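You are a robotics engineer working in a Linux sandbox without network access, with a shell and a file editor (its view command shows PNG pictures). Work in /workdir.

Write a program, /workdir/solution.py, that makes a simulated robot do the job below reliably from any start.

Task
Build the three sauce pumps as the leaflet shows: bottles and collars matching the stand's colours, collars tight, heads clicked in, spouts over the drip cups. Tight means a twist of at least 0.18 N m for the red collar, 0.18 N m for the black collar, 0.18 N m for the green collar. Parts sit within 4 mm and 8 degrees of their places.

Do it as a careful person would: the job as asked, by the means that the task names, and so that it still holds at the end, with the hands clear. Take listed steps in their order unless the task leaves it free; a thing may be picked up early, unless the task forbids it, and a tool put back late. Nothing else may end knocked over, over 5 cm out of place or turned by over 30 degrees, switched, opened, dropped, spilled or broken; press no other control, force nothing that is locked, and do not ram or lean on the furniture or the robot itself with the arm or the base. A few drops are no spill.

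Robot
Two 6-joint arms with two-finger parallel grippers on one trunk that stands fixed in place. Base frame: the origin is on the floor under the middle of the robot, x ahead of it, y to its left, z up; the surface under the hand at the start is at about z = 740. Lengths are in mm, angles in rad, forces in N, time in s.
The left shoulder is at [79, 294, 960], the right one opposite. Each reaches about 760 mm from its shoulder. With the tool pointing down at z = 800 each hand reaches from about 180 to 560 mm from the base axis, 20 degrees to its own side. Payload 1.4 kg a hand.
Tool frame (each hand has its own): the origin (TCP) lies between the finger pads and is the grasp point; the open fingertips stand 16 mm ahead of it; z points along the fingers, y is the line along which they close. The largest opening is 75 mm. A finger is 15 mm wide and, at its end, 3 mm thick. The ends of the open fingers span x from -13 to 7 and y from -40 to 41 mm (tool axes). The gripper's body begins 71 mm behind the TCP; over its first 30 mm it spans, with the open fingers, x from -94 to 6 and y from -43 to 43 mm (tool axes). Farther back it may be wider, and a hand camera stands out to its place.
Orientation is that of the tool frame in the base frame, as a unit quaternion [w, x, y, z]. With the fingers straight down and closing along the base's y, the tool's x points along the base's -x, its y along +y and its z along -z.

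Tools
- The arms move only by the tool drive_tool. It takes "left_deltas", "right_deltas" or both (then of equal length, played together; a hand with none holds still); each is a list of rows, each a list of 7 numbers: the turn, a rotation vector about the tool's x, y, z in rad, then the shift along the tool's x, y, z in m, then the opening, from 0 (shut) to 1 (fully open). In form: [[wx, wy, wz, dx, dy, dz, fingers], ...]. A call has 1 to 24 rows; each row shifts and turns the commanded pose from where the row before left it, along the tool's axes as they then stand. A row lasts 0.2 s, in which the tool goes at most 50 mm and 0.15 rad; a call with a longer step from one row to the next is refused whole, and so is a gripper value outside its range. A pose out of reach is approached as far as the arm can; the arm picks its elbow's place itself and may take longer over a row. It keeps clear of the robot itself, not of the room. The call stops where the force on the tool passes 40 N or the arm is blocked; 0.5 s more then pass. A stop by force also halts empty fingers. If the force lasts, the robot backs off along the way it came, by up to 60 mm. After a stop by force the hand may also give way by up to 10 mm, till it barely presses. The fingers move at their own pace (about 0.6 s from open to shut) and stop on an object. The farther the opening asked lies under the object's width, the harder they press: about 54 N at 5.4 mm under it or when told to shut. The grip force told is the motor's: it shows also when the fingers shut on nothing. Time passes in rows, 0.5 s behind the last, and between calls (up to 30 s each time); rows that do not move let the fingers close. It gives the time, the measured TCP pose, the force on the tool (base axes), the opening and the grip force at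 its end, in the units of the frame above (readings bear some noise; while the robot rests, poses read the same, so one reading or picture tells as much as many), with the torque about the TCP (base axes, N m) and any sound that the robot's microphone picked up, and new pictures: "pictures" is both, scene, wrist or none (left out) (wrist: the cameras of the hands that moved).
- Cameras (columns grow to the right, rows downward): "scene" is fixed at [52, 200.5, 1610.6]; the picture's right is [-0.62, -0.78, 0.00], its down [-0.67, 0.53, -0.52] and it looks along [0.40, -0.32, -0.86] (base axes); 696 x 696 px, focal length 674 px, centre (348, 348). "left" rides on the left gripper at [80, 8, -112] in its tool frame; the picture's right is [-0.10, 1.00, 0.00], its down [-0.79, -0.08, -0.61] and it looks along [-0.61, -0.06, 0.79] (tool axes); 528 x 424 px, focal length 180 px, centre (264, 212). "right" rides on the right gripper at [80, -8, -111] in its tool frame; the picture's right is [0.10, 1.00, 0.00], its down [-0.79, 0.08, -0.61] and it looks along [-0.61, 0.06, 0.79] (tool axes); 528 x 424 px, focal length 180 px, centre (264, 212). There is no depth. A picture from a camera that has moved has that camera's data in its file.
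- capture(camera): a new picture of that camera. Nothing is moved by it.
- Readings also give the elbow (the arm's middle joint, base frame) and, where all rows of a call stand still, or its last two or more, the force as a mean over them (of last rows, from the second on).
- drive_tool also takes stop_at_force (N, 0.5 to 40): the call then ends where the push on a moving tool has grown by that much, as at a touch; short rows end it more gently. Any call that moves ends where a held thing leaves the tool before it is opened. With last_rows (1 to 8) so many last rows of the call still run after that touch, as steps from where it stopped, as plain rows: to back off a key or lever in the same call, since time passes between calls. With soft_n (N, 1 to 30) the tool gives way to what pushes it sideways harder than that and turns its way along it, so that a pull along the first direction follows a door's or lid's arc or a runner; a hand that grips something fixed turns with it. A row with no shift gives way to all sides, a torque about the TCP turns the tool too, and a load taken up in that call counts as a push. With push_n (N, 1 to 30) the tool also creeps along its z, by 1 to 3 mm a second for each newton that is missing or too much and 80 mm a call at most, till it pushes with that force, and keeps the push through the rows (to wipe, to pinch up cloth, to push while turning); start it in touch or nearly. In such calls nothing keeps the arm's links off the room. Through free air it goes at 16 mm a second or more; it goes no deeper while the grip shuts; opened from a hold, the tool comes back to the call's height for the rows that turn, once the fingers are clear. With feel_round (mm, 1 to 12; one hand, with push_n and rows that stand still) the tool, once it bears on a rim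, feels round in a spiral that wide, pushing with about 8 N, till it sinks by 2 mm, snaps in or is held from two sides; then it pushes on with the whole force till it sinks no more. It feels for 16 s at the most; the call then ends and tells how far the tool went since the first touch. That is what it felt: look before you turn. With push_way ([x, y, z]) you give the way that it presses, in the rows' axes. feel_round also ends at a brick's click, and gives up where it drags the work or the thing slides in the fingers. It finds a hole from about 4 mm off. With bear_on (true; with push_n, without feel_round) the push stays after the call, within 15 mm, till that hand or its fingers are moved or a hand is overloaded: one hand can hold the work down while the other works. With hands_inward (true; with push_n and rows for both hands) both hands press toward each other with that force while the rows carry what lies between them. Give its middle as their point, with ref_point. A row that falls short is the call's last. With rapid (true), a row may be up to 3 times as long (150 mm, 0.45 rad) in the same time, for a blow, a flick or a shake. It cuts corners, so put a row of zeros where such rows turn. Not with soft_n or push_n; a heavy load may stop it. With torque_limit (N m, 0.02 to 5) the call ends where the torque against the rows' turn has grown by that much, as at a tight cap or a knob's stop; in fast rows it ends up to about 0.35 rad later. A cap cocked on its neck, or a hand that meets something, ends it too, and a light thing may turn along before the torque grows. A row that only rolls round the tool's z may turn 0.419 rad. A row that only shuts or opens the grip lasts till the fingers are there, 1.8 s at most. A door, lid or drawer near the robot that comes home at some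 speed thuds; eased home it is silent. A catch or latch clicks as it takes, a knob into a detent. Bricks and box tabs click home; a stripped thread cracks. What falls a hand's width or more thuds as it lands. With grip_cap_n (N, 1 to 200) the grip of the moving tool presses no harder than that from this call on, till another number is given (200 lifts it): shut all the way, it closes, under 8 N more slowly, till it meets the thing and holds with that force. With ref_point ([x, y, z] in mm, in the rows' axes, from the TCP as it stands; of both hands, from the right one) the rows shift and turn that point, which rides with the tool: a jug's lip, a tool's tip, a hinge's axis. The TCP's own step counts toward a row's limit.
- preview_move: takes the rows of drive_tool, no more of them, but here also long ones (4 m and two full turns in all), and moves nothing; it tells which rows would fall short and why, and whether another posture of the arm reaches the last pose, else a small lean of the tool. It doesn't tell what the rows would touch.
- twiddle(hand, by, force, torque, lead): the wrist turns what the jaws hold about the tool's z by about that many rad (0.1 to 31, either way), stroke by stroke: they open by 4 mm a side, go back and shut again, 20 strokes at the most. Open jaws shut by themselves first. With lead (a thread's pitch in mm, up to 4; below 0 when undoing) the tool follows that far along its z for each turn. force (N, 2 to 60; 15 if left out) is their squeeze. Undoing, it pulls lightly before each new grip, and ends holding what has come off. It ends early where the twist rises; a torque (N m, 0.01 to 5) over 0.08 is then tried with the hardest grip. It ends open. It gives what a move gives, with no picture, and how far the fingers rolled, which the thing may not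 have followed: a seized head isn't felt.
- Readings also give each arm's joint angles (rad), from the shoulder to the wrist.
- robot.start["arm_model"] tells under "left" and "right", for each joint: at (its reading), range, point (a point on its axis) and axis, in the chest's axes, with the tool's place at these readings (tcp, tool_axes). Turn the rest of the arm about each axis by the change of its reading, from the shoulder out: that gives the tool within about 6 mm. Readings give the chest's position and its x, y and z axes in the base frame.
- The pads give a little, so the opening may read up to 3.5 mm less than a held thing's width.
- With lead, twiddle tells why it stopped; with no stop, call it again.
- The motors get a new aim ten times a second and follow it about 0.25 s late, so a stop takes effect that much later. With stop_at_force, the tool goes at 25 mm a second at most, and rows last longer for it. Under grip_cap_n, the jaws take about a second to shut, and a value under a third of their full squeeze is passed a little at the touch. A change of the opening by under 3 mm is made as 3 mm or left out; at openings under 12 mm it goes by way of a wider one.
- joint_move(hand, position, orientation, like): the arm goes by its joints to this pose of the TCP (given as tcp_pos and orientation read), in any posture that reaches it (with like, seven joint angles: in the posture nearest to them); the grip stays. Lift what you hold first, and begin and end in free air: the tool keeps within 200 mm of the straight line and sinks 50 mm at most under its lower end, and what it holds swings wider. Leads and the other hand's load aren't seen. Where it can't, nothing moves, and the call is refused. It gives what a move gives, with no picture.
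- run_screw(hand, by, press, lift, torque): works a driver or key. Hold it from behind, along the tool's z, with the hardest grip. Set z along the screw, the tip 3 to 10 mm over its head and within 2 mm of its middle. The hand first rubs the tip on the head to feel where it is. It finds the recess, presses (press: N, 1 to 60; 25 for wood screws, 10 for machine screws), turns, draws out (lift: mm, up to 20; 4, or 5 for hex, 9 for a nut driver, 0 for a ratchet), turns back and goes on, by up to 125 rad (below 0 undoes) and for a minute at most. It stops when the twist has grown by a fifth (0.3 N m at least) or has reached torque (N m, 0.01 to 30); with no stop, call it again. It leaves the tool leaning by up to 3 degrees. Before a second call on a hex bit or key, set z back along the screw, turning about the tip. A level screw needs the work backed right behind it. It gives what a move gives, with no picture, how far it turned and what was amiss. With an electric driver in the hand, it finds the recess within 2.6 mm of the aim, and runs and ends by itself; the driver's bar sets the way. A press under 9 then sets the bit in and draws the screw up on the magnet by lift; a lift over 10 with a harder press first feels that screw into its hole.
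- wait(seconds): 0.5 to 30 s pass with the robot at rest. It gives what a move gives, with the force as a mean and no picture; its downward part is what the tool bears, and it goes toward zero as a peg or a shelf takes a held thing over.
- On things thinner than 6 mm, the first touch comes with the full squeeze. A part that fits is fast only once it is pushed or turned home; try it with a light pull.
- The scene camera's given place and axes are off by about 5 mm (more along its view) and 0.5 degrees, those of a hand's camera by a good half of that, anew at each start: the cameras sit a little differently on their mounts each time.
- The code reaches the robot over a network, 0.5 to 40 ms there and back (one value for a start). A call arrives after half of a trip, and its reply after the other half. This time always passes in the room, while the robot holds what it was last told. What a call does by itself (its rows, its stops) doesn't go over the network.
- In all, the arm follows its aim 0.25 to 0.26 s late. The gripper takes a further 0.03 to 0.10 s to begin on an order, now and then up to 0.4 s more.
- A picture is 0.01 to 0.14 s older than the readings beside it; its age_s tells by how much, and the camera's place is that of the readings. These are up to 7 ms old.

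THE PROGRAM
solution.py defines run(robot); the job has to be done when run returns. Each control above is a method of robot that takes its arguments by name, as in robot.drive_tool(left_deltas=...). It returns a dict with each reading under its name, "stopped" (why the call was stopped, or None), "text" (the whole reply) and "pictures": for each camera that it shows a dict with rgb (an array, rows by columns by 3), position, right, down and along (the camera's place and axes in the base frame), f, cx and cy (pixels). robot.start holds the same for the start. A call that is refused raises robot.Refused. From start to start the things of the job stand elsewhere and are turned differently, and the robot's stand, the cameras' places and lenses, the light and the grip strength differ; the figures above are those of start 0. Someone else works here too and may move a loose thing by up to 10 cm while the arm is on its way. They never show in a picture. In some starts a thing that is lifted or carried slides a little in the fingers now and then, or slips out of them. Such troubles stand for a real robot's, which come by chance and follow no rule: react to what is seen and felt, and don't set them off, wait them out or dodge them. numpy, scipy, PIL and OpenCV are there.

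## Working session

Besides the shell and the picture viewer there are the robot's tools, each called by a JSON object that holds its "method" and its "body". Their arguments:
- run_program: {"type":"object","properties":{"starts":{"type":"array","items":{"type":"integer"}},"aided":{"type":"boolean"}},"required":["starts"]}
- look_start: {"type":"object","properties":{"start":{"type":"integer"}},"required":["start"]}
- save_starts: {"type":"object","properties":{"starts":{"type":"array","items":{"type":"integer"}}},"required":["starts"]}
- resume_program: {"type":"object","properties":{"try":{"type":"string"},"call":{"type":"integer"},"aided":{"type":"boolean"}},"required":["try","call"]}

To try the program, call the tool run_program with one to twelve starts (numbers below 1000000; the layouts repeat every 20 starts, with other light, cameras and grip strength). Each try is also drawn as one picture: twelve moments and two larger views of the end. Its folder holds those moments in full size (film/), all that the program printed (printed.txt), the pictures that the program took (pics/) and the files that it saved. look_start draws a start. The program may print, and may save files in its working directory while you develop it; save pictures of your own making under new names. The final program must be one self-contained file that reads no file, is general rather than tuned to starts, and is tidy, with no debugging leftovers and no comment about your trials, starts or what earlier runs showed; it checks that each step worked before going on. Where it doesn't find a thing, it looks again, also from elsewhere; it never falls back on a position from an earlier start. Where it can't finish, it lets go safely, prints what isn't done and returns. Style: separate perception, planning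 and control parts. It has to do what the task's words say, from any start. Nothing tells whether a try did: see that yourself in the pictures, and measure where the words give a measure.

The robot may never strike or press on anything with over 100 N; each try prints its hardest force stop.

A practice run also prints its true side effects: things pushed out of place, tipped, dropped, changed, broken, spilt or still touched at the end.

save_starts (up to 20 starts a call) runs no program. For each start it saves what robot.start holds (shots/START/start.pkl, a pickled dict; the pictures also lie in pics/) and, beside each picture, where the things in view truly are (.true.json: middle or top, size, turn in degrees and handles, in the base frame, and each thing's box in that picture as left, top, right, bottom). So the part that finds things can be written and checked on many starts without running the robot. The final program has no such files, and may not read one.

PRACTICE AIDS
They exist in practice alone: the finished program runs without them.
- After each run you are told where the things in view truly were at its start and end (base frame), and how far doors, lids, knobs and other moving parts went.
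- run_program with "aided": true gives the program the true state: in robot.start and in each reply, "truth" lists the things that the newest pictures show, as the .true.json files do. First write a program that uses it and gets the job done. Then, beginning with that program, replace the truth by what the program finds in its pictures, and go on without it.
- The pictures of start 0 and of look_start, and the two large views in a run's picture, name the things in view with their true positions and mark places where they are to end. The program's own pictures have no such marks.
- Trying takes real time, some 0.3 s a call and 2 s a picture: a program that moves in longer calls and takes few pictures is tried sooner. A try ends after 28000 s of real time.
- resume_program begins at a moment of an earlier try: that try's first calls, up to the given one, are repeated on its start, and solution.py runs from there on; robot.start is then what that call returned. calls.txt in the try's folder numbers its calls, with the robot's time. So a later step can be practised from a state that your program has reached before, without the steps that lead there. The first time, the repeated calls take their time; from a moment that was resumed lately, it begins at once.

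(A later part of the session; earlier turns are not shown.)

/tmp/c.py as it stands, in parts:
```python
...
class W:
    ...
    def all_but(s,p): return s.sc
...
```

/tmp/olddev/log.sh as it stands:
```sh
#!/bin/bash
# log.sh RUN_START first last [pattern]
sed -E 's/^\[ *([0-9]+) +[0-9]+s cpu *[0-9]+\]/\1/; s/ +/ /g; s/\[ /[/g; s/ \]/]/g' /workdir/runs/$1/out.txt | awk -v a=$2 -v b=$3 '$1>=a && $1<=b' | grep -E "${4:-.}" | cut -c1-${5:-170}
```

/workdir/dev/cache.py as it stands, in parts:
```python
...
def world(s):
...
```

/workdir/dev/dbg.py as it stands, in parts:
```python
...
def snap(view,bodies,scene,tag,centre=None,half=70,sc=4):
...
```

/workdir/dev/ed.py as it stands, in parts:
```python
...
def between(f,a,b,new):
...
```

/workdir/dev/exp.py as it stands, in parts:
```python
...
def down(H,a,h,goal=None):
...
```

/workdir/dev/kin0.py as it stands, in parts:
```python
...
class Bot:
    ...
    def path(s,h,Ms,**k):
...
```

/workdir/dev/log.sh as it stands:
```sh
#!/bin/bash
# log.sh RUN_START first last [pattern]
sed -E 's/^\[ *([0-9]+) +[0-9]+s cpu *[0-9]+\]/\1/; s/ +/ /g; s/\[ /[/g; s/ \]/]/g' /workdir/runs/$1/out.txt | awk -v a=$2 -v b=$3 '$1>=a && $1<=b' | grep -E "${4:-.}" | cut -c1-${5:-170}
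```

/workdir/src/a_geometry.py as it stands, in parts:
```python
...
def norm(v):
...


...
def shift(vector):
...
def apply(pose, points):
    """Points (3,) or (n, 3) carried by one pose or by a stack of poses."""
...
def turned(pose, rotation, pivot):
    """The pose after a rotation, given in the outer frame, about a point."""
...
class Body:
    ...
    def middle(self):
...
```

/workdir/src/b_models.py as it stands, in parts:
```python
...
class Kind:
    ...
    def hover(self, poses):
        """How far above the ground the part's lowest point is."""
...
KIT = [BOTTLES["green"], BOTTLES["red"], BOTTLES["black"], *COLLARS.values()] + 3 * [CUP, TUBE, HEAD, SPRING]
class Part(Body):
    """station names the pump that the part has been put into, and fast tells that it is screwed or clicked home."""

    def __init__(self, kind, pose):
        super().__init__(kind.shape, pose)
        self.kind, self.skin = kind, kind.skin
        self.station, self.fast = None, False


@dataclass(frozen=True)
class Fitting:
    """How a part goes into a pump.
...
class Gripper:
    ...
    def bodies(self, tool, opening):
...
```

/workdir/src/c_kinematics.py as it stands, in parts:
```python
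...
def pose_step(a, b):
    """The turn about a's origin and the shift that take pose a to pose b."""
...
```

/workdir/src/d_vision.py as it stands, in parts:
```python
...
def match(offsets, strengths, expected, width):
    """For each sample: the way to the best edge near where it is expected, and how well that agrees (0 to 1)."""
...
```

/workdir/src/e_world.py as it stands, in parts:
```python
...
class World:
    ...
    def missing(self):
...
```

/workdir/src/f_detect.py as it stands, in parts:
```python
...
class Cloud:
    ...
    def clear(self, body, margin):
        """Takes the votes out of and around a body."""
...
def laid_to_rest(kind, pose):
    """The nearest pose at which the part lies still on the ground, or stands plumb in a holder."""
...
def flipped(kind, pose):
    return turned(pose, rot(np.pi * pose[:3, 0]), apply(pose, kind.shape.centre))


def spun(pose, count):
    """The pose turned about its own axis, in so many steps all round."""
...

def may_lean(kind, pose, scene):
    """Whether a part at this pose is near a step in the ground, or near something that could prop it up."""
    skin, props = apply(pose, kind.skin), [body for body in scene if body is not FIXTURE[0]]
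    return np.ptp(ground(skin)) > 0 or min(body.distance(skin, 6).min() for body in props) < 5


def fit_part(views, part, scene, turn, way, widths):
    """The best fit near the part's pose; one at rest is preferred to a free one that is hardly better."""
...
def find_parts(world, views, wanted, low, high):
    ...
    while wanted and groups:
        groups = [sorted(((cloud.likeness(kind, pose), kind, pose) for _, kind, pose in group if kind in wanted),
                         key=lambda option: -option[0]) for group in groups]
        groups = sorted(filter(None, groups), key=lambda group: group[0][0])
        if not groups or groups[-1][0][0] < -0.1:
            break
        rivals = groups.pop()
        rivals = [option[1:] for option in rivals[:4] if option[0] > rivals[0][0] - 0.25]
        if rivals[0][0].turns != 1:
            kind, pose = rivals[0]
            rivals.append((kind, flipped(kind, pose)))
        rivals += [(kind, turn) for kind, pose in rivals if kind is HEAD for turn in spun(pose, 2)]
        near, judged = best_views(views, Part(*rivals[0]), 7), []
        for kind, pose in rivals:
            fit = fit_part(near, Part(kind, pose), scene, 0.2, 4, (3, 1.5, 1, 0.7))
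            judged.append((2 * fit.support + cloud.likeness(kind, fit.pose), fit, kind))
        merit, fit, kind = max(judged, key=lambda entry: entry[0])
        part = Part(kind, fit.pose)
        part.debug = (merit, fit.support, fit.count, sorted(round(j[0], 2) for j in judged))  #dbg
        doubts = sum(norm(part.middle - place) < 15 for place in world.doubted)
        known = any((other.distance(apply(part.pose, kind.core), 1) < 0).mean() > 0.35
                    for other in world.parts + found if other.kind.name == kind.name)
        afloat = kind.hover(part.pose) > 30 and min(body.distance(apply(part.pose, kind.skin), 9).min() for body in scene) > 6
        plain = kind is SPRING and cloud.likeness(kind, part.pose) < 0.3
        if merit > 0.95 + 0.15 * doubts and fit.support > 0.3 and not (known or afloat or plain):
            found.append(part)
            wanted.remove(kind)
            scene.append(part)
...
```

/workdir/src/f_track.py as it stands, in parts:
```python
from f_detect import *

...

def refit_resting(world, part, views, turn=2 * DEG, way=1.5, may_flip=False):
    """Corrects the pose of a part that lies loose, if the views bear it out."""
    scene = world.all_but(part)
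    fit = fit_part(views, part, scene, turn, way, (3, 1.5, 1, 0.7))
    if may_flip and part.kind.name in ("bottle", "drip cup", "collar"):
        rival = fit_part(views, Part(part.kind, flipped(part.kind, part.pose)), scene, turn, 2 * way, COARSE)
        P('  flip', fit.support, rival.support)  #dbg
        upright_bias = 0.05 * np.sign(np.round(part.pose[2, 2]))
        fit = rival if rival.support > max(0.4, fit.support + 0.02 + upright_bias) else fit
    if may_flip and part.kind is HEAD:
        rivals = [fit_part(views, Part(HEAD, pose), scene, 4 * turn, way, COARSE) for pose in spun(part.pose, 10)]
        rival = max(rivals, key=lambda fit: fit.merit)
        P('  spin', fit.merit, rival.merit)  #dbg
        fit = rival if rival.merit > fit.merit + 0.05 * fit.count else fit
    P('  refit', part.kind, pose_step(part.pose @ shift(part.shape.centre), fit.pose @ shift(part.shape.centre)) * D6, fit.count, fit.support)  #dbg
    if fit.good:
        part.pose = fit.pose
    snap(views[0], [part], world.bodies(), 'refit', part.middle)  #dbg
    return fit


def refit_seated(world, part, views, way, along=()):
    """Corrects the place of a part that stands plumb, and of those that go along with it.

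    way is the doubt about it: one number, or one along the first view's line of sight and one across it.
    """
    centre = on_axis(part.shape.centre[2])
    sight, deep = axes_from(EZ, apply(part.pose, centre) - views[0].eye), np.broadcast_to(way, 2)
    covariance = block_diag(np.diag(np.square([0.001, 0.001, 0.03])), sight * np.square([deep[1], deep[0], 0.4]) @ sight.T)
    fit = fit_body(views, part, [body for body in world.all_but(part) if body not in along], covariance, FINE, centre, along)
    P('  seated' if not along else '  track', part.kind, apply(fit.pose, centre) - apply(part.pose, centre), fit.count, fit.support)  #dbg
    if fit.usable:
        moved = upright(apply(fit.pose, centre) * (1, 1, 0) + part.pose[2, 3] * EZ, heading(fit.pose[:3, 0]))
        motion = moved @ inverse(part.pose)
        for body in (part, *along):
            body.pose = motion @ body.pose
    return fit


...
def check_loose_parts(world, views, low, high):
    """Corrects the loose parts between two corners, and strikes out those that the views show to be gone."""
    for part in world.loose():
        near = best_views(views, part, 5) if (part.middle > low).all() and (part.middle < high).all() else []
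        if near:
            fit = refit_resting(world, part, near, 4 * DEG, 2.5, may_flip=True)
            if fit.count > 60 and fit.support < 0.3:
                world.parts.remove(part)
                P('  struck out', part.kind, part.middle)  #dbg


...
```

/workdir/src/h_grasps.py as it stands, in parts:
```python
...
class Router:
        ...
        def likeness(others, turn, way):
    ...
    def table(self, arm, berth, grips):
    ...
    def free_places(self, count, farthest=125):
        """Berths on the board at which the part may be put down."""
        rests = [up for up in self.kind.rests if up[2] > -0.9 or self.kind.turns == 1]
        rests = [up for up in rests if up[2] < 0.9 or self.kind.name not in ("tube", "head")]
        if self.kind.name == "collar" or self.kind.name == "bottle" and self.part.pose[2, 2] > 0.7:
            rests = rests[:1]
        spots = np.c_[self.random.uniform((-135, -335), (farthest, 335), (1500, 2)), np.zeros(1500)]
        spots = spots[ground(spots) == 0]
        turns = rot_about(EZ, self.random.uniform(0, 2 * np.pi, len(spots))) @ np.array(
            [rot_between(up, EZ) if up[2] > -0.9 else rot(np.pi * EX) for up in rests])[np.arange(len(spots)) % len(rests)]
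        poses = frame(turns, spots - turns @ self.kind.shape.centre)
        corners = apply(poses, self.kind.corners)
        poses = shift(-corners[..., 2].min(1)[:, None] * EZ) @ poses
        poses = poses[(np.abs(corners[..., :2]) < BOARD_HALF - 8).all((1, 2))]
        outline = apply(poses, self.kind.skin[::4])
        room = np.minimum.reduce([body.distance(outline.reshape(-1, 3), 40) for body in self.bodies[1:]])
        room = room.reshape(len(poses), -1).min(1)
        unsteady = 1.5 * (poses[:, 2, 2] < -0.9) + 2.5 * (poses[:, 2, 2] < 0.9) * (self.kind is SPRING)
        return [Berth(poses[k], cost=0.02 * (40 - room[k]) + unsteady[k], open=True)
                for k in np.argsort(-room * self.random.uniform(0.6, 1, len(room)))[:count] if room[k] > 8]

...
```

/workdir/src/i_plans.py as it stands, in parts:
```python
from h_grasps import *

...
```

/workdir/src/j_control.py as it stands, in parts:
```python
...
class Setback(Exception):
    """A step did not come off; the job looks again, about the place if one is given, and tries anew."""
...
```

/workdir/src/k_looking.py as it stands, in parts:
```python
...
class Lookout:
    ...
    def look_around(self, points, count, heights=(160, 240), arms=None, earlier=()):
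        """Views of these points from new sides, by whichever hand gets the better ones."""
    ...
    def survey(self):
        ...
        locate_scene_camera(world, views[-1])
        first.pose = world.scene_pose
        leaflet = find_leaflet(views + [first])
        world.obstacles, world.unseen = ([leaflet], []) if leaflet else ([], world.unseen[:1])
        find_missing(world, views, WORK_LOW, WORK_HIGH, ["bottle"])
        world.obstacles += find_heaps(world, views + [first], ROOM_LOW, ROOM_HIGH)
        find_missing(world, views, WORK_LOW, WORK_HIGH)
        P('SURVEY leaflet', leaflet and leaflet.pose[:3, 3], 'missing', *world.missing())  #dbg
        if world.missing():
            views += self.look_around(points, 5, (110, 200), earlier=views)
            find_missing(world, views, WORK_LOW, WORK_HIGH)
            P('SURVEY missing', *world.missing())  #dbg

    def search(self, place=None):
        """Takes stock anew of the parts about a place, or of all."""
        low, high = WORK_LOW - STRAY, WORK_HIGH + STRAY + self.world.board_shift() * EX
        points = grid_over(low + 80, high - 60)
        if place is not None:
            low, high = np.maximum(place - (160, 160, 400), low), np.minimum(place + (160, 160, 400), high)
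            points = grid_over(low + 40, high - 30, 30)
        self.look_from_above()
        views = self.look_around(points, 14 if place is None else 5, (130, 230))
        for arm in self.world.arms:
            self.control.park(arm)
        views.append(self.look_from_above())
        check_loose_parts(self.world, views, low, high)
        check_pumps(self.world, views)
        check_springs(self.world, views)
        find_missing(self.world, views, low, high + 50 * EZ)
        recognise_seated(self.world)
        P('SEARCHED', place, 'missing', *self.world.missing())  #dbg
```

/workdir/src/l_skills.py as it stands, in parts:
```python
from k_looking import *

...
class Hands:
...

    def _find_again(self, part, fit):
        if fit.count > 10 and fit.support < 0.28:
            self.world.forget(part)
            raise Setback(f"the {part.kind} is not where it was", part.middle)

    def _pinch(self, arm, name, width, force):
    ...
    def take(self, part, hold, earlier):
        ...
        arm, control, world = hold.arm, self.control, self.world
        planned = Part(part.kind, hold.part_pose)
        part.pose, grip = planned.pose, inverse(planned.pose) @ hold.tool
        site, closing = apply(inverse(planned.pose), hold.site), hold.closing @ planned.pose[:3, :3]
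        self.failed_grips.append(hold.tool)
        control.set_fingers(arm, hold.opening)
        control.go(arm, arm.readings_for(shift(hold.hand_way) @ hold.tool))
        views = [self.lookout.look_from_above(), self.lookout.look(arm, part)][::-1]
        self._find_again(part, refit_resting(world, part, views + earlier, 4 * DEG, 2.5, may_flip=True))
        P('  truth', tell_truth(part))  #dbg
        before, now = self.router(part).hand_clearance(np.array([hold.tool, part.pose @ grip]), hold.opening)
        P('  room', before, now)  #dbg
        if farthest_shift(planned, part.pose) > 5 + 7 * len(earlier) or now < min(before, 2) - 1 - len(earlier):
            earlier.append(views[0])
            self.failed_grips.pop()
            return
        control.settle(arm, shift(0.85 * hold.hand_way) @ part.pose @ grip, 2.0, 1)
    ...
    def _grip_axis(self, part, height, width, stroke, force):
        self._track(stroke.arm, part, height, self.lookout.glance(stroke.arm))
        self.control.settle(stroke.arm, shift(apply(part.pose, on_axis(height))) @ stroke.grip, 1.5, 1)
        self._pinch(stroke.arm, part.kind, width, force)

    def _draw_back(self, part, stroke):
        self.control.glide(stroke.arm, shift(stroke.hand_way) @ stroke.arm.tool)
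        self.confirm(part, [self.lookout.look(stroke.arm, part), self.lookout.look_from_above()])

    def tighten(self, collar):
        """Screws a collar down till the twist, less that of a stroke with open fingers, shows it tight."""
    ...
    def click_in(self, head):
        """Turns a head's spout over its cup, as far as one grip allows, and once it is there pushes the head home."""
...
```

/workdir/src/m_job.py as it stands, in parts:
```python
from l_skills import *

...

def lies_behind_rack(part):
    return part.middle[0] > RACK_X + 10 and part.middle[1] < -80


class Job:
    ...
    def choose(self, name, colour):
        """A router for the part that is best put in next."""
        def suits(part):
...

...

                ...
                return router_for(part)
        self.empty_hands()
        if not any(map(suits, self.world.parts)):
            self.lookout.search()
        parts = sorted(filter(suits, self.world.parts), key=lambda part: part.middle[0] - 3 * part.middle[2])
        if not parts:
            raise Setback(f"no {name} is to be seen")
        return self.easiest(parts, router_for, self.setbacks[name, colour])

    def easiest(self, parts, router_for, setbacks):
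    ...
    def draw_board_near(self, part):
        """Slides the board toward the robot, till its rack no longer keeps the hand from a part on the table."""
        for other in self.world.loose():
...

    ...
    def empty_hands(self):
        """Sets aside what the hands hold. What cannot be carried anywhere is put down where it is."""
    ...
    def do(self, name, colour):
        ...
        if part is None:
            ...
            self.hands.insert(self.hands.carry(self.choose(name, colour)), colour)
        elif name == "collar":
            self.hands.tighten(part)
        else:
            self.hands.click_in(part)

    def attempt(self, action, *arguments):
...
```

View /workdir/pics/m.png

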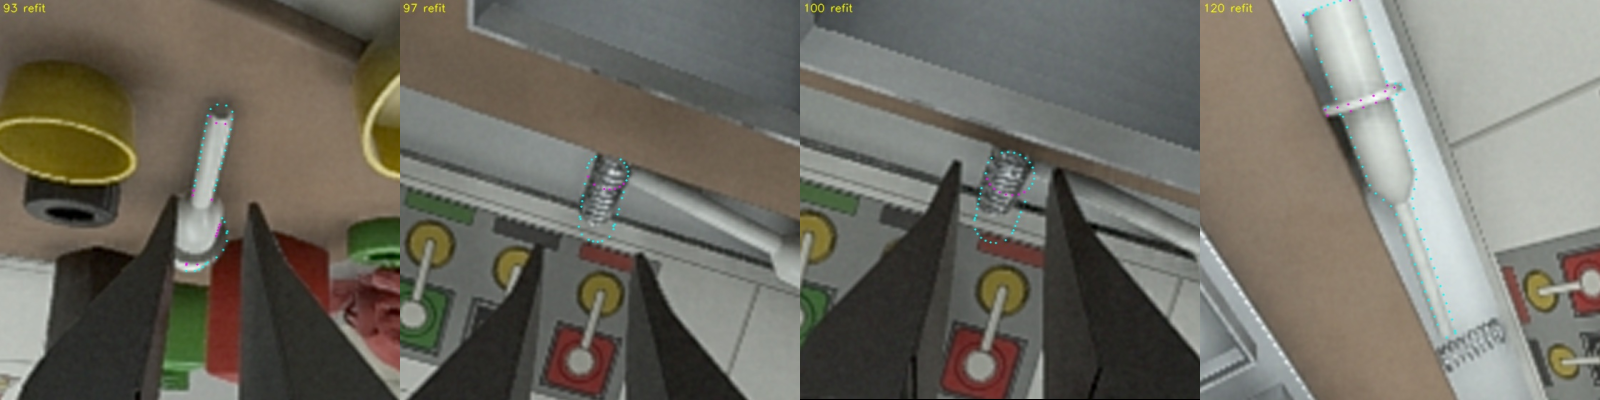

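```bash
cd /workdir; sed -n 118,262p src/d_vision.py; python - <<'E'
import sys; sys.path[:0]=['/workdir/src','/workdir/dev']
from b_models import *
for k in set(KIT): print(k,k.shape.centre.round(1),k.anchor)
E
```

```text
    a, b = front[:, None], back[None]
    return np.vstack([front, (a + (b - a) * (a[..., 2:] - near) / (a[..., 2:] - b[..., 2:])).reshape(-1, 3)])


def sample(image, pixels, how=cv2.INTER_LINEAR):
    """The image's values at a table of places."""
    return cv2.remap(image, pixels.astype(np.float32), None, how, borderMode=cv2.BORDER_REPLICATE)


def edge_points(body, eye):
    """Points on a body's edges and outlines, their directions, and which of them exist from this eye."""
    edges = body.shape.edges
    points, directions = apply(body.pose, edges[:, :3]), edges[:, 3:6] @ body.pose[:3, :3].T
    rod = edges[:, 6] > 0
    found = [(points[~rod], directions[~rod], np.ones((~rod).sum(), bool))]
    middle, axis, radius, slope = points[rod], directions[rod], edges[rod, 6:7], edges[rod, 7:8]
    height = np.sum((eye - middle) * axis, -1, keepdims=True)
    toward = eye - middle - height * axis
    cosine = np.clip((radius + slope * height) / np.maximum(norm(toward)[:, None], 1e-6), -1, 1)
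    for side in (1, -1):
        outward = cosine * unit(toward) + side * np.sqrt(1 - cosine ** 2) * np.cross(axis, unit(toward))
        found.append((middle + radius * outward, unit(axis + slope * outward), np.abs(cosine[:, 0]) < 0.97))
    return [np.concatenate(column) for column in zip(*found)]


class Edges:
    """The edge samples of some bodies that a view should show, with the materials on either side of them."""

    def __init__(self, view, bodies, scene):
        points, directions, exists = map(np.concatenate, zip(*[edge_points(b, view.eye) for b in bodies]))
        pixels, depth = view.project(points)
        index = np.flatnonzero(exists & view.inside(pixels, depth))
        index = index[~view.near_hand[tuple(np.round(pixels[index, ::-1]).astype(int).T)]]
        cells = np.floor(np.c_[pixels[index] / 2.5, points[index] / 12]) @ (1, 1e3, 1e6, 1e8, 1e10)
        index = index[np.unique(cells, return_index=True)[1]]
        points, pixels, depth = points[index], pixels[index], depth[index]
        tangents = unit(view.project(points + 0.5 * directions[index])[0] - pixels)
        normals = tangents[:, ::-1] * (-1, 1)
        aside = normals * np.maximum(0.8, 0.6 * view.focal / depth)[:, None]
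        hit, material, _ = first_hits(list(scene) + view.robot, view.eye,
                                      view.rays(np.vstack([pixels, pixels + aside, pixels - aside])),
                                      np.repeat([0.5, 0, 0], len(pixels)))
        sides = material.reshape(3, -1)[1:].T
        seen = (hit[:len(pixels)] > depth - 1) & (sides != UNKNOWN).all(1)
        self.view, self.index, self.sides = view, index[seen], sides[seen]
        self.points, self.pixels, self.normals = points[seen], pixels[seen], normals[seen]
        self.telling = self.sides[:, 0] != self.sides[:, 1]

    def __len__(self):
        return len(self.points)

    def search(self, reach):
        """Offsets along each normal at which the picture has an edge of the right kind, and its strength there."""
        steps = np.arange(-reach - 1, reach + 1.01, 0.5)
        if not len(self):
            return np.zeros((2, 0, len(steps) - 4))
        lines = self.pixels[:, None] + steps[:, None] * self.normals[:, None]
        tangents = (self.normals[:, ::-1] * (1, -1))[:, None]
        profile = self.view.colours(np.vstack([lines - tangents, lines, lines + tangents]))
        profile = profile.reshape(3, len(self), len(steps), -1).mean(0)
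        rise = np.einsum("ntc,nc->nt", profile[:, 2:] - profile[:, :-2], EDGE_CHANGE[tuple(self.sides.T)])
        rise = np.maximum(rise, -rise * EDGE_OPPOSITE[tuple(self.sides.T)][:, None])
        before, here, after = rise[:, :-2], rise[:, 1:-1], rise[:, 2:]
        peak = (here > before) & (here >= after) & (here > 0)
        offsets = steps[2:-2] + 0.25 * peak * (before - after) / np.minimum(before - 2 * here + after, -1e-6)
        return offsets, here * peak * np.where(self.telling, 1, 0.5)[:, None]

    def jacobian(self, pivot):
        """How far each sample goes along its normal for a small turn about the pivot and a shift of its body."""
        local = apply(inverse(self.view.pose), self.points)
        slope = np.c_[self.normals, -np.sum(self.normals * local[:, :2], -1) / local[:, 2]]
        slope = slope * self.view.focal / local[:, 2:] @ self.view.pose[:3, :3].T
        return np.c_[np.cross(self.points - pivot, slope), slope]


def match(offsets, strengths, expected, width):
    """For each sample: the way to the best edge near where it is expected, and how well that agrees (0 to 1)."""
    agreement = strengths ** 2 / (strengths ** 2 + 25) * np.exp(-0.5 * ((offsets - expected[:, None]) / width) ** 2)
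    best = (np.arange(len(offsets)), (agreement * np.sqrt(strengths)).argmax(1))
    return offsets[best] - expected, agreement[best]


@dataclass
class Fit:
    pose: np.ndarray
    information: np.ndarray
    count: int = 0
    support: float = 0.0

    @property
    def usable(self):
        return self.support > 0.2 and self.count > 8

    @property
    def good(self):
        return self.support > 0.25 and self.count > 15

    @property
    def merit(self):
        """Unlike the support, this gains nothing from edges being hidden."""
        return self.count * (self.support - 0.3)


def fit_pose(pose, pivot_in_pose, covariance, measure, widths):
    """Moves a pose from its guess till edges agree. measure(pose, pivot) gives pairs of Edges and their Jacobian."""
    guess, prior = pose, np.linalg.inv(covariance)
    fit = Fit(pose, np.zeros((6, 6)))
    for width in widths:
        pivot = apply(pose, pivot_in_pose)
        pairs = [(edges, jacobian) for edges, jacobian in measure(pose, pivot) if len(edges)]
        if not pairs:
            break
        offsets, strengths = map(np.concatenate, zip(*[edges.search(np.ceil(2.5 * width)) for edges, _ in pairs]))
        jacobian, telling = np.vstack([j for _, j in pairs]), np.concatenate([edges.telling for edges, _ in pairs])
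        drift, step = pose_step(guess @ shift(pivot_in_pose), pose @ shift(pivot_in_pose)), np.zeros(6)
        for _ in range(6):
            miss, agreement = match(offsets, strengths, jacobian @ step, width)
            weights = agreement * (telling | (width < 2.5)) / width ** 2
            information = jacobian.T @ (jacobian * weights[:, None])
            step = step + np.linalg.solve(information + prior, jacobian.T @ (weights * miss) - prior @ (drift + step))
        pose = step_pose(pose, step, pivot)
        fit = Fit(pose, information, int(telling.sum()), agreement[telling].sum() / max(telling.sum(), 1))
    return fit


def spread(turn, way):
    return np.diag(np.repeat([turn, way], 3) ** 2.0)


def fit_camera(view, landmarks, scene, covariance, widths, pivot=np.zeros(3)):
    """Corrects a view's pose by the edges of things whose places are known."""
    def measure(pose, about):
        view.pose = pose
        edges = Edges(view, landmarks, scene)
        return [(edges, -edges.jacobian(about))]

    fit = fit_pose(view.pose, pivot, covariance, measure, widths)
    view.pose = fit.pose
    return fit


def fit_body(views, body, scene, covariance, widths, pivot=None, along=()):
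    """The pose near the body's at which its edges agree best with the views.

    scene holds the other bodies, and along those that move as one with it.
black bottle [ 0.  0. 52.] [ 0.  0. 44.]
tube [ 0.   0.  59.7] [ 0.  0. 80.]
black collar [0. 0. 8.] [0. 0. 8.]
head [28.5  0.  22.2] [ 0.    0.   35.75]
green collar [0. 0. 8.] [0. 0. 8.]
spring [ 0.  0. 18.] [ 0.  0. 18.]
green bottle [ 0.  0. 52.] [ 0.  0. 44.]
red collar [0. 0. 8.] [0. 0. 8.]
drip cup [ 0.  0. 10.] [ 0.  0. 10.]
red bottle [ 0.  0. 52.] [ 0.  0. 44.]
```

```bash
cd /workdir; dev/log.sh 044_start78 85 115 'TASK|PLAN|refit head|truth|in hand|slip|shut|SETB|at grip|found|struck|SEARCH|dead|room|tow|spin' 170; grep -a "found head" runs/044_start78/out.txt | cut -c1-190; echo;  dev/log.sh 044_start69 930 975 'TASK|PLAN|refit head|truth|in hand|slip|shut|SETB|at grip|found|struck|SEARCH|dead|room|tow|spin' 170; grep -a "found head" runs/044_start69/out.txt | cut -c1-190; echo; dev/log.sh 044_start77 1150 1185 'TASK|PLAN|refit head|truth|in hand|slip|shut|SETB|at grip|found|struck|SEARCH|dead|room|tow|spin' 170; echo; dev/log.sh 044_start72 1135 1175 'TASK|PLAN|refit head|truth|in hand|slip|shut|SETB|at grip|found|struck|SEARCH|dead|room|tow|spin' 170
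```

```text
85 PLAN take head [151.03 -129.18 11.58] 4.5 r(136,-117,22 w8 tilt32) r(-74,296,21 w8 tilt33)
89 spin -7.23 6.4
89 refit head [-8.14 39.2 -4.56 3.18 3. 17.] 64 0.4
89 truth | true-est [-95.22 -154.82 -18.58] tilt 90 (est 70) yaw -173.0 age 0
89 room 2.95 0.13
89 PLAN take head [154.22 -126.18 28.58] 11.4 r(142,-116,41 w8 tilt34)
93 spin 1.58 2.19
93 refit head [3.28 0.75 2.24 -0.26 1.81 0.43] 111 0.31
93 truth | true-est [-94.96 -156.63 -19.01] tilt 90 (est 67) yaw -173.0 age 0
93 room 6.0 4.37
96 refit head [0.14 0.32 -2. 1.31 -0.82 0.44] 13 0.23
96 at grip [-0.08 0.08 0.15 1.3 2.76 -0.06] [-4.9 0.8 -0.2]
99 shut 0.0 8.2 19.7
99 SETBACK the fingers have missed the head [142.02 -115.13 41.06]
[  60    90s cpu  33]   found head [  59.75 -280.61   10.3 ] up 0.0 [23.29  8.63] | true-est [-0.75 -0.39 -0.3 ] tilt 90 (est 90) yaw -173.0 age 0
[  60    90s cpu  33]   found head [-145.44 -280.52    3.9 ] up 0.01 [18.56  7.02] | true-est [0.44 0.52 0.1 ] tilt 89 (est 89) yaw 87.0 age 0
[  60    90s cpu  33]   found head [ 151.03 -129.18   11.58] up 0.0 [12.01  4.51] | true-est [ -92.03 -151.82   -1.58] tilt 90 (est 90) yaw -173.0 age 0
[ 116   194s cpu  53]   found head [ 277.93 -189.83   11.78] up 0.73 [12.83  5.62] | true-est [-218.93  -91.17   -1.78] tilt 90 (est 43) yaw -173.0 age 0
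[1200  1588s cpu 205]   found head [ -39.74 -420.68    0.12] up -0.0 [17.1   6.79] | true-est [-3.26 -3.32 -0.12] tilt 90 (est 90) yaw -147.0 age 16

930 TASK head black fasten
937 shut 26.8 28.0 41.3
947 TASK head green place
947 PLAN take head [-44.43 -391.18 0.16] 11.57 r(-33,-402,12 w8 tilt23) r(-45,208,22 w8 tilt24) l(-34,242,26 w28 tilt21) l(43,-79,157 w28 tilt90)
951 spin 2.34 7.89
951 refit head [59.76 -39.92 2.22 14.21 19.4 -25.25] 71 0.41
951 truth | true-est [-97.78 291.78 34.09] tilt 90 (est 91) yaw -176.0 age 55
951 room 5.09 -135.52
951 PLAN take head [-30.22 -371.78 -25.09] 1000.0
951 SETBACK no way for the head None
951 TASK head green place
951 SETBACK no head can be taken [-30.22 -371.78 -25.09]
965 found head [-20.68 -407.93 -0.34] up -0.0 [17.35 6.84] | true-est [46.68 409.93 147.34] tilt 0 (est 90) yaw -91.0 age 0
965 SEARCHED [-30.22 -371.78 -25.09] missing
965 TASK head green place
965 PLAN take head [-20.68 -407.93 -0.34] 9.35 r(-30,-394,11 w8 tilt7) r(-93,165,21 w8 tilt6) r(-113,148,25 w28 tilt26) r(54,-92,168 w28 tilt75)
969 spin 40.75 40.58
969 refit head [0.03 0.1 -0.59 0.25 -0. 0.27] 79 0.82
969 truth | true-est [46.43 409.93 147.06] tilt 0 (est 90) yaw -91.0 age 0
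969 room 4.02 4.34
972 refit head [-0.03 -0.01 0.25 -0.17 0.15 -0.02] 74 0.63
972 at grip [0.16 -0.2 0.47 -0.37 -1.26 -0.3] [0.9 0.6 1.9]
974 shut 7.0 8.2 47.4
975 in hand head [-0.44 0.34 0.92 -0.45 -0.4 -0.3]
[  59    78s cpu  33]   found head [ -99.53 -259.62    9.72] up 0.0 [22.89  7.88] | true-est [0.53 0.62 0.28] tilt 90 (est 90) yaw 64.0 age 0
[  59    78s cpu  33]   found head [-127.78  -80.31    9.45] up -0.0 [22.66  7.64] | true-est [-0.22  0.31 -0.45] tilt 90 (est 90) yaw -177.0 age 0
[  59    78s cpu  33]   found head [ -44.08 -391.4    -0.43] up -0.0 [11.04  4.13] | true-est [-54.92 132.4   10.43] tilt 90 (est 90) yaw 64.0 age 0
[ 965  1280s cpu 189]   found head [ -20.68 -407.93   -0.34] up -0.0 [17.35  6.84] | true-est [ 46.68 409.93 147.34] tilt 0 (est 90) yaw -91.0 age 0

1156 TASK head green place
1156 PLAN take head [32.6 -380.88 4.24] 12.14 r(54,-400,11 w10 tilt1) r(-90,254,21 w10 tilt9) r(-114,251,26 w28 tilt16) r(53,-91,168 w28 tilt75)
1161 spin -20.0 4.74
1161 refit head [-6.56 -54.48 3.98 2.93 -1.66 -18.04] 98 0.35
1161 truth | true-est [-17.53 -18.47 13.8] tilt 90 (est 72) yaw 168.0 age 0
1161 room 4.77 -7.22
1161 PLAN take head [35.53 -382.53 -13.8] 1000.0
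1161 SETBACK no way for the head None
1162 TASK head green place
1162 SETBACK no head can be taken [35.53 -382.53 -13.8]
1175 found head [20.39 -396.12 -0.23] up -0.0 [18.18 6.81] | true-est [-2.39 -4.88 0.23] tilt 90 (est 90) yaw 168.0 age 0
1175 SEARCHED [35.53 -382.53 -13.8] missing
1175 TASK head green place
1175 PLAN take head [20.39 -396.12 -0.23] 9.97 r(45,-407,14 w10 tilt8) r(-130,178,25 w10 tilt9) r(-128,153,25 w28 tilt26) r(52,-90,168 w28 tilt75)
1179 spin 43.49 43.97
1179 refit head [-0.01 -0.14 1.22 0.13 0.38 0.17] 116 0.67
1179 truth | true-est [-2.52 -5.26 0.07] tilt 90 (est 90) yaw 168.0 age 0
1179 room 6.0 6.0
1182 refit head [-0.08 0.04 -0.55 -0.04 -0.41 -0.36] 71 0.59
1182 at grip [-0.02 0.33 -0.43 0.84 -0.11 -0.49] [-2.1 0.4 0.7]
1184 shut 8.4 9.5 41.9
1185 in hand head [0.72 -0.82 -0.46 -0.37 0.15 -0.27]

1135 TASK head green place
1135 PLAN take head [-145.75 -214.48 4.57] 7.46 r(-181,-203,14 w28 tilt24) r(52,-92,168 w28 tilt75)
1140 spin 48.21 25.41
1140 refit head [0.35 -0.75 0.31 1.09 0.2 -0.81] 92 0.82
1140 truth | true-est [-0.34 -0.72 1.24] tilt 92 (est 94) yaw -140.0 age 0
1140 room 1.78 0.53
1140 PLAN take head [-144.66 -214.28 3.76] 8.18 r(-180,-203,13 w28 tilt25) r(52,-92,168 w28 tilt75)
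1144 spin 81.77 76.91
1144 refit head [-0.2 0.03 -0.1 0.12 -0.05 -0.01] 162 0.8
1144 truth | true-est [-0.46 -0.67 1.24] tilt 92 (est 94) yaw -140.0 age 0
1144 room 1.37 1.3
1147 refit head [-0.2 0.01 -0.33 1.54 0.06 -0.42] 53 0.79
1147 at grip [0.4 0.37 -0.53 1.17 0.63 -3.44] [-8.4 2.2 20.3]
1147 SETBACK the way to the head is blocked [-143. -214.27 3.34]
1161 spin 170.48 173.86
1161 refit head [0.44 0.84 0.77 -2.08 -0.35 1.45] 389 0.74
1161 SEARCHED [-143. -214.27 3.34] missing
1161 TASK head green place
1161 PLAN take head [-145.08 -214.61 4.79] 9.55 r(-180,-203,15 w28 tilt24) r(52,-92,168 w28 tilt75)
1165 spin 48.41 23.47
1165 refit head [-0.05 -1. 0.08 1.06 0.14 -1.18] 94 0.81
1165 truth | true-est [0.02 -0.52 1.39] tilt 92 (est 94) yaw -139.0 age 0
1165 room 2.28 0.27
1165 PLAN take head [-144.02 -214.48 3.61] 10.51 r(-177,-199,24 w18 tilt17) r(-104,168,37 w18 tilt6) r(-104,162,25 w28 tilt26) r(53,-92,168 w28 tilt75)
1169 spin 78.41 36.95
1169 refit head [0.12 0.8 0.42 -0.03 -0.21 0.11] 157 0.8
1169 truth | true-est [0.05 -0.31 1.28] tilt 92 (est 93) yaw -139.0 age 0
1169 room 6.0 6.0
1172 refit head [-0.61 1.38 -0.04 -0.37 0.37 0.81] 75 0.75
1172 at grip [-0.54 1.56 0.08 0.17 -0.78 2.34] [-0.2 0.4 0.7]
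1175 shut 18.0 17.5 41.6
```

```bash
cd /workdir; cat > /tmp/t.py <<'E'
import sys,re,glob,numpy as np
from collections import defaultdict
D=defaultdict(list); F=defaultdict(list); H=defaultdict(list)
for f in sorted(glob.glob('/workdir/runs/04[24]_start*/out.txt')):
    L=[' '.join(l.split(']',1)[1].split()) for l in open(f) if l.startswith('[')]
    kind=None
    for i,l in enumerate(L):
        m=re.match(r'truth \| true-est \[(.*)\] tilt (\d+) \(est (\d+)\).* age (\d+)',l)
        if m:
            r=re.match(r'refit (.*?) \[.*\] (\d+) ([\d.]+)',L[i-1]); kind=k=r.group(1).split()[-1]
            e=np.linalg.norm(np.array(m.group(1).split(),float)); D[k].append((float(r.group(3)),round(e),int(r.group(2))))
        m=re.match(r'found (.*?) \[.*up \S+ \[ ?(\S+) +(\S+) ?\]( \| true-est \[(.*)\] tilt)?',l)
        if m:
            e=np.linalg.norm(np.array(m.group(5).split(),float)) if m.group(5) else 999
            F[m.group(1).split()[-1]].append((round(float(m.group(2))/10,2),round(float(m.group(3))/10,2),round(e)))
        m=re.match(r'slip\? (\d+) (\S+) (\d+) (\S+)',l)
        if m and int(m.group(1))>20: H[kind].append(max(float(m.group(2)),float(m.group(4))))
for k,v in D.items(): print('take',k,len(v),sorted(x for x in v if x[0]<.55))
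for k,v in F.items(): print('found',k,len(v),sorted(x for x in v if x[0]<1.65))
for k,v in H.items(): print('held',k,len(v),sorted(v)[:12])
E
python /tmp/t.py
```

```text
take spring 94 [(0.29, 95, 33), (0.3, 95, 31), (0.3, 473, 5), (0.32, 6, 38), (0.32, 432, 26), (0.35, 1, 46), (0.35, 8, 53), (0.35, 433, 49), (0.39, 61, 38), (0.41, 0, 20), (0.41, 4, 59), (0.41, 4, 100), (0.42, 181, 82), (0.42, 184, 51), (0.43, 1, 39), (0.43, 1, 48), (0.45, 1, 48), (0.46, 1, 45), (0.46, 107, 51), (0.47, 0, 35), (0.5, 0, 15), (0.5, 1, 51), (0.5, 2, 22), (0.5, 61, 39), (0.5, 132, 32), (0.51, 1, 79), (0.53, 473, 18), (0.54, 1, 20), (0.54, 1, 22), (0.54, 1, 51)]
take cup 86 []
take bottle 83 [(0.37, 5, 151), (0.52, 1, 140), (0.52, 1, 164), (0.52, 1, 165), (0.53, 1, 139), (0.53, 4, 96), (0.53, 4, 135), (0.54, 1, 131), (0.54, 4, 149), (0.54, 54, 88)]
take tube 110 [(0.36, 2, 174), (0.4, 5, 154), (0.41, 0, 55), (0.45, 101, 144), (0.49, 1, 118), (0.52, 1, 107), (0.52, 101, 87), (0.53, 1, 196), (0.54, 1, 155), (0.54, 78, 114)]
take collar 81 [(0.5, 0, 120), (0.5, 1, 98), (0.52, 0, 115), (0.52, 1, 122)]
take head 115 [(0.31, 184, 111), (0.35, 6, 101), (0.35, 29, 98), (0.4, 183, 64), (0.41, 299, 29), (0.41, 310, 71), (0.45, 5, 102), (0.46, 31, 139), (0.52, 138, 156)]
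found bottle 76 [(1.39, 0.52, 1), (1.49, 0.48, 1), (1.5, 0.53, 1), (1.53, 0.49, 0), (1.57, 0.54, 0), (1.58, 0.56, 0)]
found cup 72 [(1.52, 0.54, 8), (1.53, 0.62, 1)]
found collar 77 [(1.09, 0.31, 158)]
found head 80 [(1.1, 0.41, 144), (1.18, 0.36, 128), (1.19, 0.36, 34), (1.2, 0.45, 178), (1.28, 0.56, 237), (1.39, 0.42, 29), (1.48, 0.56, 220), (1.49, 0.62, 0), (1.56, 0.55, 178), (1.6, 0.62, 164), (1.63, 0.67, 0)]
found tube 63 [(1.06, 0.69, 1), (1.13, 0.48, 4), (1.2, 0.48, 2), (1.21, 0.48, 4), (1.28, 0.48, 10), (1.29, 0.66, 0), (1.3, 0.57, 1), (1.32, 0.52, 2), (1.32, 0.68, 1), (1.33, 0.55, 2), (1.35, 0.74, 2), (1.41, 0.55, 1), (1.48, 0.58, 1), (1.52, 0.56, 2), (1.54, 0.68, 1), (1.55, 0.66, 1), (1.55, 0.68, 1), (1.56, 0.65, 1), (1.58, 0.67, 1), (1.62, 0.61, 2)]
found spring 95 [(0.97, 0.45, 423), (1.1, 0.38, 436), (1.19, 0.31, 1), (1.21, 0.6, 476), (1.29, 0.31, 1), (1.32, 0.44, 4), (1.33, 0.65, 181), (1.4, 0.48, 4), (1.41, 0.42, 6), (1.53, 0.31, 1), (1.56, 0.35, 1), (1.57, 0.35, 1), (1.57, 0.53, 0), (1.59, 0.36, 1), (1.62, 0.54, 0), (1.63, 0.36, 1), (1.63, 0.38, 94), (1.64, 0.36, 1), (1.64, 0.4, 1)]
held spring 99 [0.32, 0.32, 0.32, 0.39, 0.39, 0.41, 0.45, 0.46, 0.47, 0.47, 0.48, 0.48]
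held cup 173 [0.41, 0.44, 0.48, 0.49, 0.49, 0.49, 0.5, 0.51, 0.52, 0.52, 0.52, 0.52]
held bottle 154 [0.22, 0.26, 0.28, 0.3, 0.36, 0.37, 0.38, 0.4, 0.4, 0.42, 0.43, 0.44]
held tube 197 [0.14, 0.23, 0.28, 0.35, 0.37, 0.38, 0.38, 0.44, 0.44, 0.45, 0.45, 0.46]
held collar 152 [0.49, 0.52, 0.52, 0.57, 0.58, 0.6, 0.6, 0.61, 0.61, 0.62, 0.62, 0.63]
held head 268 [0.09, 0.22, 0.27, 0.33, 0.34, 0.35, 0.38, 0.38, 0.39, 0.39, 0.4, 0.41]
```

```bash
cd /workdir; dev/e <<'E'
sub('b_models','''    """station names the pump that the part has been put into, and fast tells that it is screwed or clicked home."""

    def __init__(self, kind, pose):
        super().__init__(kind.shape, pose)
        self.kind, self.skin = kind, kind.skin
        self.station, self.fast = None, False
''','''    """station names the pump that the part has been put into, and fast tells that it is screwed or clicked home.

    faint tells that the views in which it was found left a doubt about it.
    """

    def __init__(self, kind, pose):
        super().__init__(kind.shape, pose)
        self.kind, self.skin = kind, kind.skin
        self.station, self.fast, self.faint = None, False, False
''')
sub('f_detect','''    return turned(pose, rot(np.pi * pose[:3, 0]), apply(pose, kind.shape.centre))
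''','''    return turned(pose, rot(np.pi * pose[:3, 0]), apply(pose, kind.shape.centre if kind is TUBE else kind.anchor))
''')
sub('f_detect','''def may_lean(kind''','''def plausibility(kind, fit):
    """The support of a fit. A part that is made to stand needs much more of it to be taken as upside down."""
    return fit.support - 0.25 * (kind.stands and fit.pose[2, 2] < -0.5)


def may_lean(kind''')
sub('f_detect','''        if rivals[0][0].turns != 1:
            kind, pose = rivals[0]
            rivals.append((kind, flipped(kind, pose)))
''','''        rivals.append((rivals[0][0], flipped(*rivals[0])))
''')
sub('f_detect','''judged.append((2 * fit.support + cloud.likeness(kind, fit.pose), fit, kind))''','''judged.append((2 * plausibility(kind, fit) + cloud.likeness(kind, fit.pose), fit, kind))''')
sub('f_detect','''        part = Part(kind, fit.pose)
''','''        part = Part(kind, fit.pose)
        part.faint = merit < 1.6
''')
between('f_track','def refit_resting(','def refit_seated(','''def lookalikes(part):
    """Other poses for which a loose part may have been mistaken, or into which it may have sunk."""
    kind, poses = part.kind, [] if part.kind in (SPRING, TUBE) else [flipped(part.kind, part.pose)]
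    if kind is HEAD:
        poses += [*spun(part.pose, 10), *spun(poses[0], 2)]
    if kind.hover(part.pose) > 2:
        poses.append(laid_to_rest(kind, shift(-kind.hover(part.pose) * EZ) @ part.pose))
    return poses


def refit_resting(world, part, views, turn=2 * DEG, way=1.5, rivals=()):
    """Corrects the pose of a part that lies loose, if the views bear it out; a rival pose has to fit clearly better."""
    scene = world.all_but(part)
    fit = fit_part(views, part, scene, turn, way, (3, 1.5, 1, 0.7))
    for pose in rivals:
        rival = fit_part(views, Part(part.kind, pose), scene, 3 * turn, 1.5 * way, COARSE)
        lead = plausibility(part.kind, rival) - plausibility(part.kind, fit)
        if rival.support > 0.4 and lead > 0.04 and rival.count > 0.6 * fit.count:
            P('  rival', fit.count, fit.support, rival.count, rival.support)  #dbg
            fit = rival
    P('  refit', part.kind, pose_step(part.pose @ shift(part.shape.centre), fit.pose @ shift(part.shape.centre)) * D6, fit.count, fit.support)  #dbg
    if fit.good:
        part.pose = fit.pose
    snap(views[0], [part], world.bodies(), 'refit', part.middle)  #dbg
    return fit


''')
sub('f_track','''refit_resting(world, part, near, 4 * DEG, 2.5, may_flip=True)''','''refit_resting(world, part, near, 4 * DEG, 2.5, lookalikes(part))''')
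sub('l_skills','''    def _find_again(self, part, fit):
        if fit.count > 10 and fit.support < 0.28:
''','''    def _find_again(self, part, fit):
        """Gives up a part that a close look does not bear out. One that has been sought anew may show less clearly."""
        sought = any(norm(part.middle - place) < 40 for place in self.world.doubted)
        if fit.count > 10 and fit.support < (0.28 if sought else 0.4 if part.kind is SPRING else 0.5):
''')
sub('l_skills','''views + earlier, 4 * DEG, 2.5, may_flip=True))''','''views + earlier, 4 * DEG, 2.5, lookalikes(part)))''')
sub('l_skills','''        self._pinch(stroke.arm, part.kind, width, force)
''','''        try:
            self._pinch(stroke.arm, part.kind, width, force)
        except Setback:
            part.station = part.station if part.kind is not HEAD else None
            raise
''')
sub('k_looking','''        check_loose_parts(self.world, views, low, high)
''','''        check_loose_parts(self.world, views, low, high + 50 * EZ)
''')
sub('k_looking','''        if world.missing():
            views += self.look_around(points, 5, (110, 200), earlier=views)
            find_missing''','''        faint = [part for part in world.parts if part.faint]
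        P('FAINT', *faint)  #dbg
        for part in faint:
            views += self.look_around(part.middle + 20 * STAR, 2, (110, 200), earlier=views)
        if faint or world.missing():
            views += self.look_around(points, 5, (110, 200), earlier=views)
            world.parts = [part for part in world.parts if part not in faint]
            find_missing''')
sub('m_job','''def lies_behind_rack(part):
    return part.middle[0] > RACK_X + 10 and part.middle[1] < -80
''','''def lies_far_back(part):
    """Whether a part is behind the rack or behind the board."""
    return part.middle[0] > (RACK_X + 10 if part.middle[1] < -80 else BOARD_HALF[0] - 10)
''')
sub('m_job','lies_behind_rack','lies_far_back',0)
sub('m_job','''till its rack no longer keeps the hand from a part on the table.''','''till what is on it no longer keeps the hand from a part on the table.''')
sub('m_job','''        if not parts:
            raise Setback(f"no {name} is to be seen")
''','''        if not parts:
            self.world.doubted.clear()
            raise Setback(f"no {name} is to be seen")
''')
sub('m_job','''        elif name == "collar":
            self.hands.tighten(part)
        else:
            self.hands.click_in(part)
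''','''        else:
            self.empty_hands()
            (self.hands.click_in if part.kind is HEAD else self.hands.tighten)(part)
''')
sub('h_grasps','''        if self.kind.name == "collar" or self.kind.name == "bottle" and self.part.pose[2, 2] > 0.7:
''','''        if self.part.pose[2, 2] > {"collar": -0.7, "bottle": 0.7}.get(self.kind.name, 2):
''')
E
grep -n "may_flip\|lies_behind" src/*.py dev/*.py | head; sed -n 255,293p src/h_grasps.py; sed -n 340,430p src/h_grasps.py
```

```text
                cost += crowding(own.distance(hand_points(tools, opening).reshape(-1, 3), 9).min() + 1.5)
                options.append((cost, way, opening))
        hand_cost, hold.hand_way, hold.opening = min(options, key=lambda option: option[0], default=(NO_WAY, None, 0))
        if hand_cost >= NO_WAY:
            return NO_WAY
        options, skin = [], apply(hold.part_pose, self.kind.skin)
        for extra, way in self.part_ways(hold):
            shares = np.linspace(0, 1, int(norm(way) / 7) + 2)[:, None]
            tools, cost = along(way, shares)
            room = self.hand_clearance(tools, hold.width) if cost < NO_WAY else np.zeros(1)
            if room.min() > 0.3:
                cost += max(min(room[0], 5) - room.min(), 0)
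                if not hold.berth.guided:
                    swept = skin + (shares * way)[:, None]
                    firm, loose = (clearances(swept, bodies, 8).min(1) for bodies in (self.firm, self.loose))
                    cost += NO_WAY * (firm.min() < min(firm[0], 0) - 1.5 or firm[-1] < 4)
                    cost += 0.4 * np.clip(min(loose[0], 0) - 1 - loose.min(), 0, 6) + max(8 - firm[3:].min(), 0)
                options.append((cost + extra, way))
                if cost < 0.5:
                    break
        part_cost, hold.part_way = min(options, key=lambda option: option[0], default=(NO_WAY, None))
        return 0.3 * (hand_cost + part_cost) if part_cost < NO_WAY else NO_WAY

    def part_ways(self, hold):
        yield 0, hold.berth.lift * EZ
        if not hold.berth.guided and not hold.berth.open:
            sideways = circle_points(np.zeros(3), EZ, 1, 10)[0]
            yield 1, 45 * unit(EZ - hold.tool[:3, 2])
            yield 2, 22 * unit(EZ - hold.tool[:3, 2])
            yield 2, 18 * EZ
            for length, rise in ((45, 30), (70, 22), (110, 22)):
                for way in sideways[np.argsort(sideways[:, 0])]:
                    yield 1.5 + length / 50, length * way + rise * EZ

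    def table(self, arm, berth, grips):
        if (arm, berth, id(grips)) not in self.tables:
            self.tables[arm, berth, id(grips)] = Table(self, arm, berth, grips)
        return self.tables[arm, berth, id(grips)]

            berth, rest = link
            return [(self.table(arm, berth, table), grip, rank)] + (chain(berth, rest) if rest else [])

        stop_costs, earlier = {}, {}
        for _ in range(3 if self.stops else 1 if first else 0):
            ahead = {arm: onward(arm, lambda b: self.table(arm, b, self.grips), stop_costs) for arm in self.world.arms}
            earlier, stop_costs = stop_costs, {}
            for stop in self.stops:
                option = leaving(stop, ahead)
                stop_costs[stop] = (option[0] + REGRASP_COST, option)
        if first:
            option = leaving(first, {arm: ahead[arm] for arm in arms})
            return option[0], chain(first, option)
        cost, links = onward(arms[0], lambda b: self.table(arms[0], b, grips), earlier)
        return cost[0], arrival(arms[0], grips, 0, links[0], np.zeros(1))

    def _search(self, grips, arms, first, limit):
        """Looks into the most promising chains one by one, till none promises to be much cheaper than the best."""
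        best, best_holds = NO_WAY, []
        for count in range(limit):
            cost, chain = self._cheapest(grips, arms, first)
            if cost >= min(best - 0.05 - 0.01 * count, NO_WAY - 1):
                break
            links = [(table, grip, table.costs[grip].argmin(), rank) for table, grip, rank in chain]
            elsewhere = cost - sum(table.costs[grip, turn] for table, grip, turn, _ in links)

            def total():
                return elsewhere + sum(table.costs[grip, turn] for table, grip, turn, _ in links)

            for table, grip, turn, rank in links:
                if total() < cost + 1:
                    table.screen(grip, turn, rank)
            if total() < cost + 1:
                holds = [table.hold(grip, turn) for table, grip, turn, _ in links if total() < best]
                if total() < best:
                    best, best_holds = total(), holds
        return best, best_holds

    def _plan(self, grips, arms, first):
        best = self._search(grips, arms, first, 150)
        if best[0] > REGRASP_COST + 3 and not self.goals[0].open:
            if best[0] >= NO_WAY or not self.stops:
                self.stops += self.free_places(60)
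            best = min(best, self._search(grips, arms, first, 400), key=lambda result: result[0])
        return best

    def _breed(self, arm, berth):
        """Holds for a tight spot, with their merits: grips of the table that are turned and shifted bit by bit to fit."""
        random, count = self.random, 12000
        grip = random.integers(len(self.grips.tools), size=count)
        poses = berth.pose @ random.choice(self.symmetries, count)
        plain, widths = poses @ self.grips.tools[grip], self.grips.widths[grip]
        sites = (poses @ shift(self.grips.sites[grip]))[:, :3, 3]
        depths = np.sum((sites - plain[:, :3, 3]) * plain[:, :3, 2], -1)
        low, high = np.array([*[-MOST_SKEW] * 3, -4, 0, 3]), np.array([*[MOST_SKEW] * 3, 3, 0, DEEPEST])

        def tools_of(k, genes):
            return frame(plain[k, :3, :3] @ rot(genes[:, :3]), sites[k]) @ shift(-genes[:, 3:])

        def judge(k, genes):
            tools = tools_of(k, genes)
            (q, room), openings = arm.model.solve(tools), skewed_width(widths[k], tools, plain[k, :3, 1]) + 7
            points, skew = hand_points(tools, openings), angle_between(tools[:, :3, 1], plain[k, :3, 1])
            around = clearances(points, self.bodies, 6)
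            own = self.part.distance(points.reshape(-1, 3), 6).reshape(len(k), -1).min(1)
            free = np.min([around.min(1), ridge_clearances(tools, openings, self.ridges, 6) - 1, 2 * own,
                           link_clearances(arm, q, self.bodies, 15) - 6, 100 * (room - 0.025)], 0)
            return (free - 0.004 * np.maximum(3 - around, 0).sum(1) - 8 * skew ** 2 - 9 * (skew > MOST_SKEW)
                    - 0.4 * self.grips.costs[grip[k]] - 0.5 * self.bad_memories(tools))

        genes = np.c_[random.normal(0, 0.12, (count, 3)), np.full(count, PAD_X), np.zeros(count), depths]
        tools = tools_of(np.arange(count), genes)
        k = np.flatnonzero((arm.model.solve(tools)[1] > -0.04) & (apply(tools, GRIPPER.extremes)[..., 2].min(1) > -16))[:700]
        if not len(k):
            return []
        genes, merits = genes[k], judge(k, genes[k])
        for age, survivors in enumerate(np.repeat((48, 30, 18), 6)):
            best = np.argsort(-merits)[:survivors]
            k, genes, merits = k[best], genes[best], merits[best]
            young = np.clip(genes + 0.89 ** age * random.normal(0, (0.12, 0.12, 0.12, 2, 0, 2), (5, len(k), 6)), low, high)
            rivals = np.vstack([merits, judge(np.tile(k, 5), young.reshape(-1, 6)).reshape(5, -1)])
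            genes, merits = np.vstack([genes[None], young])[rivals.argmax(0), np.arange(len(k))], rivals.max(0)
        return [(merit, Hold(arm, berth, tool, poses[j], widths[j], sites[j], plain[j, :3, 1]))
                for merit, j, tool in zip(merits, k, tools_of(k, genes)) if merit > -4]

    def _snatch(self, berth):
        """The cost and the one hold that gets the part out of a tight spot, wherever it goes from there."""
        bred = [entry for arm in self.world.arms for entry in self._breed(arm, berth)]
        return min([(AWKWARD_COST - merit + self.find_ways(hold), [hold]) for merit, hold in bred] + [(NO_WAY, [])],
                   key=lambda plan: plan[0])
```

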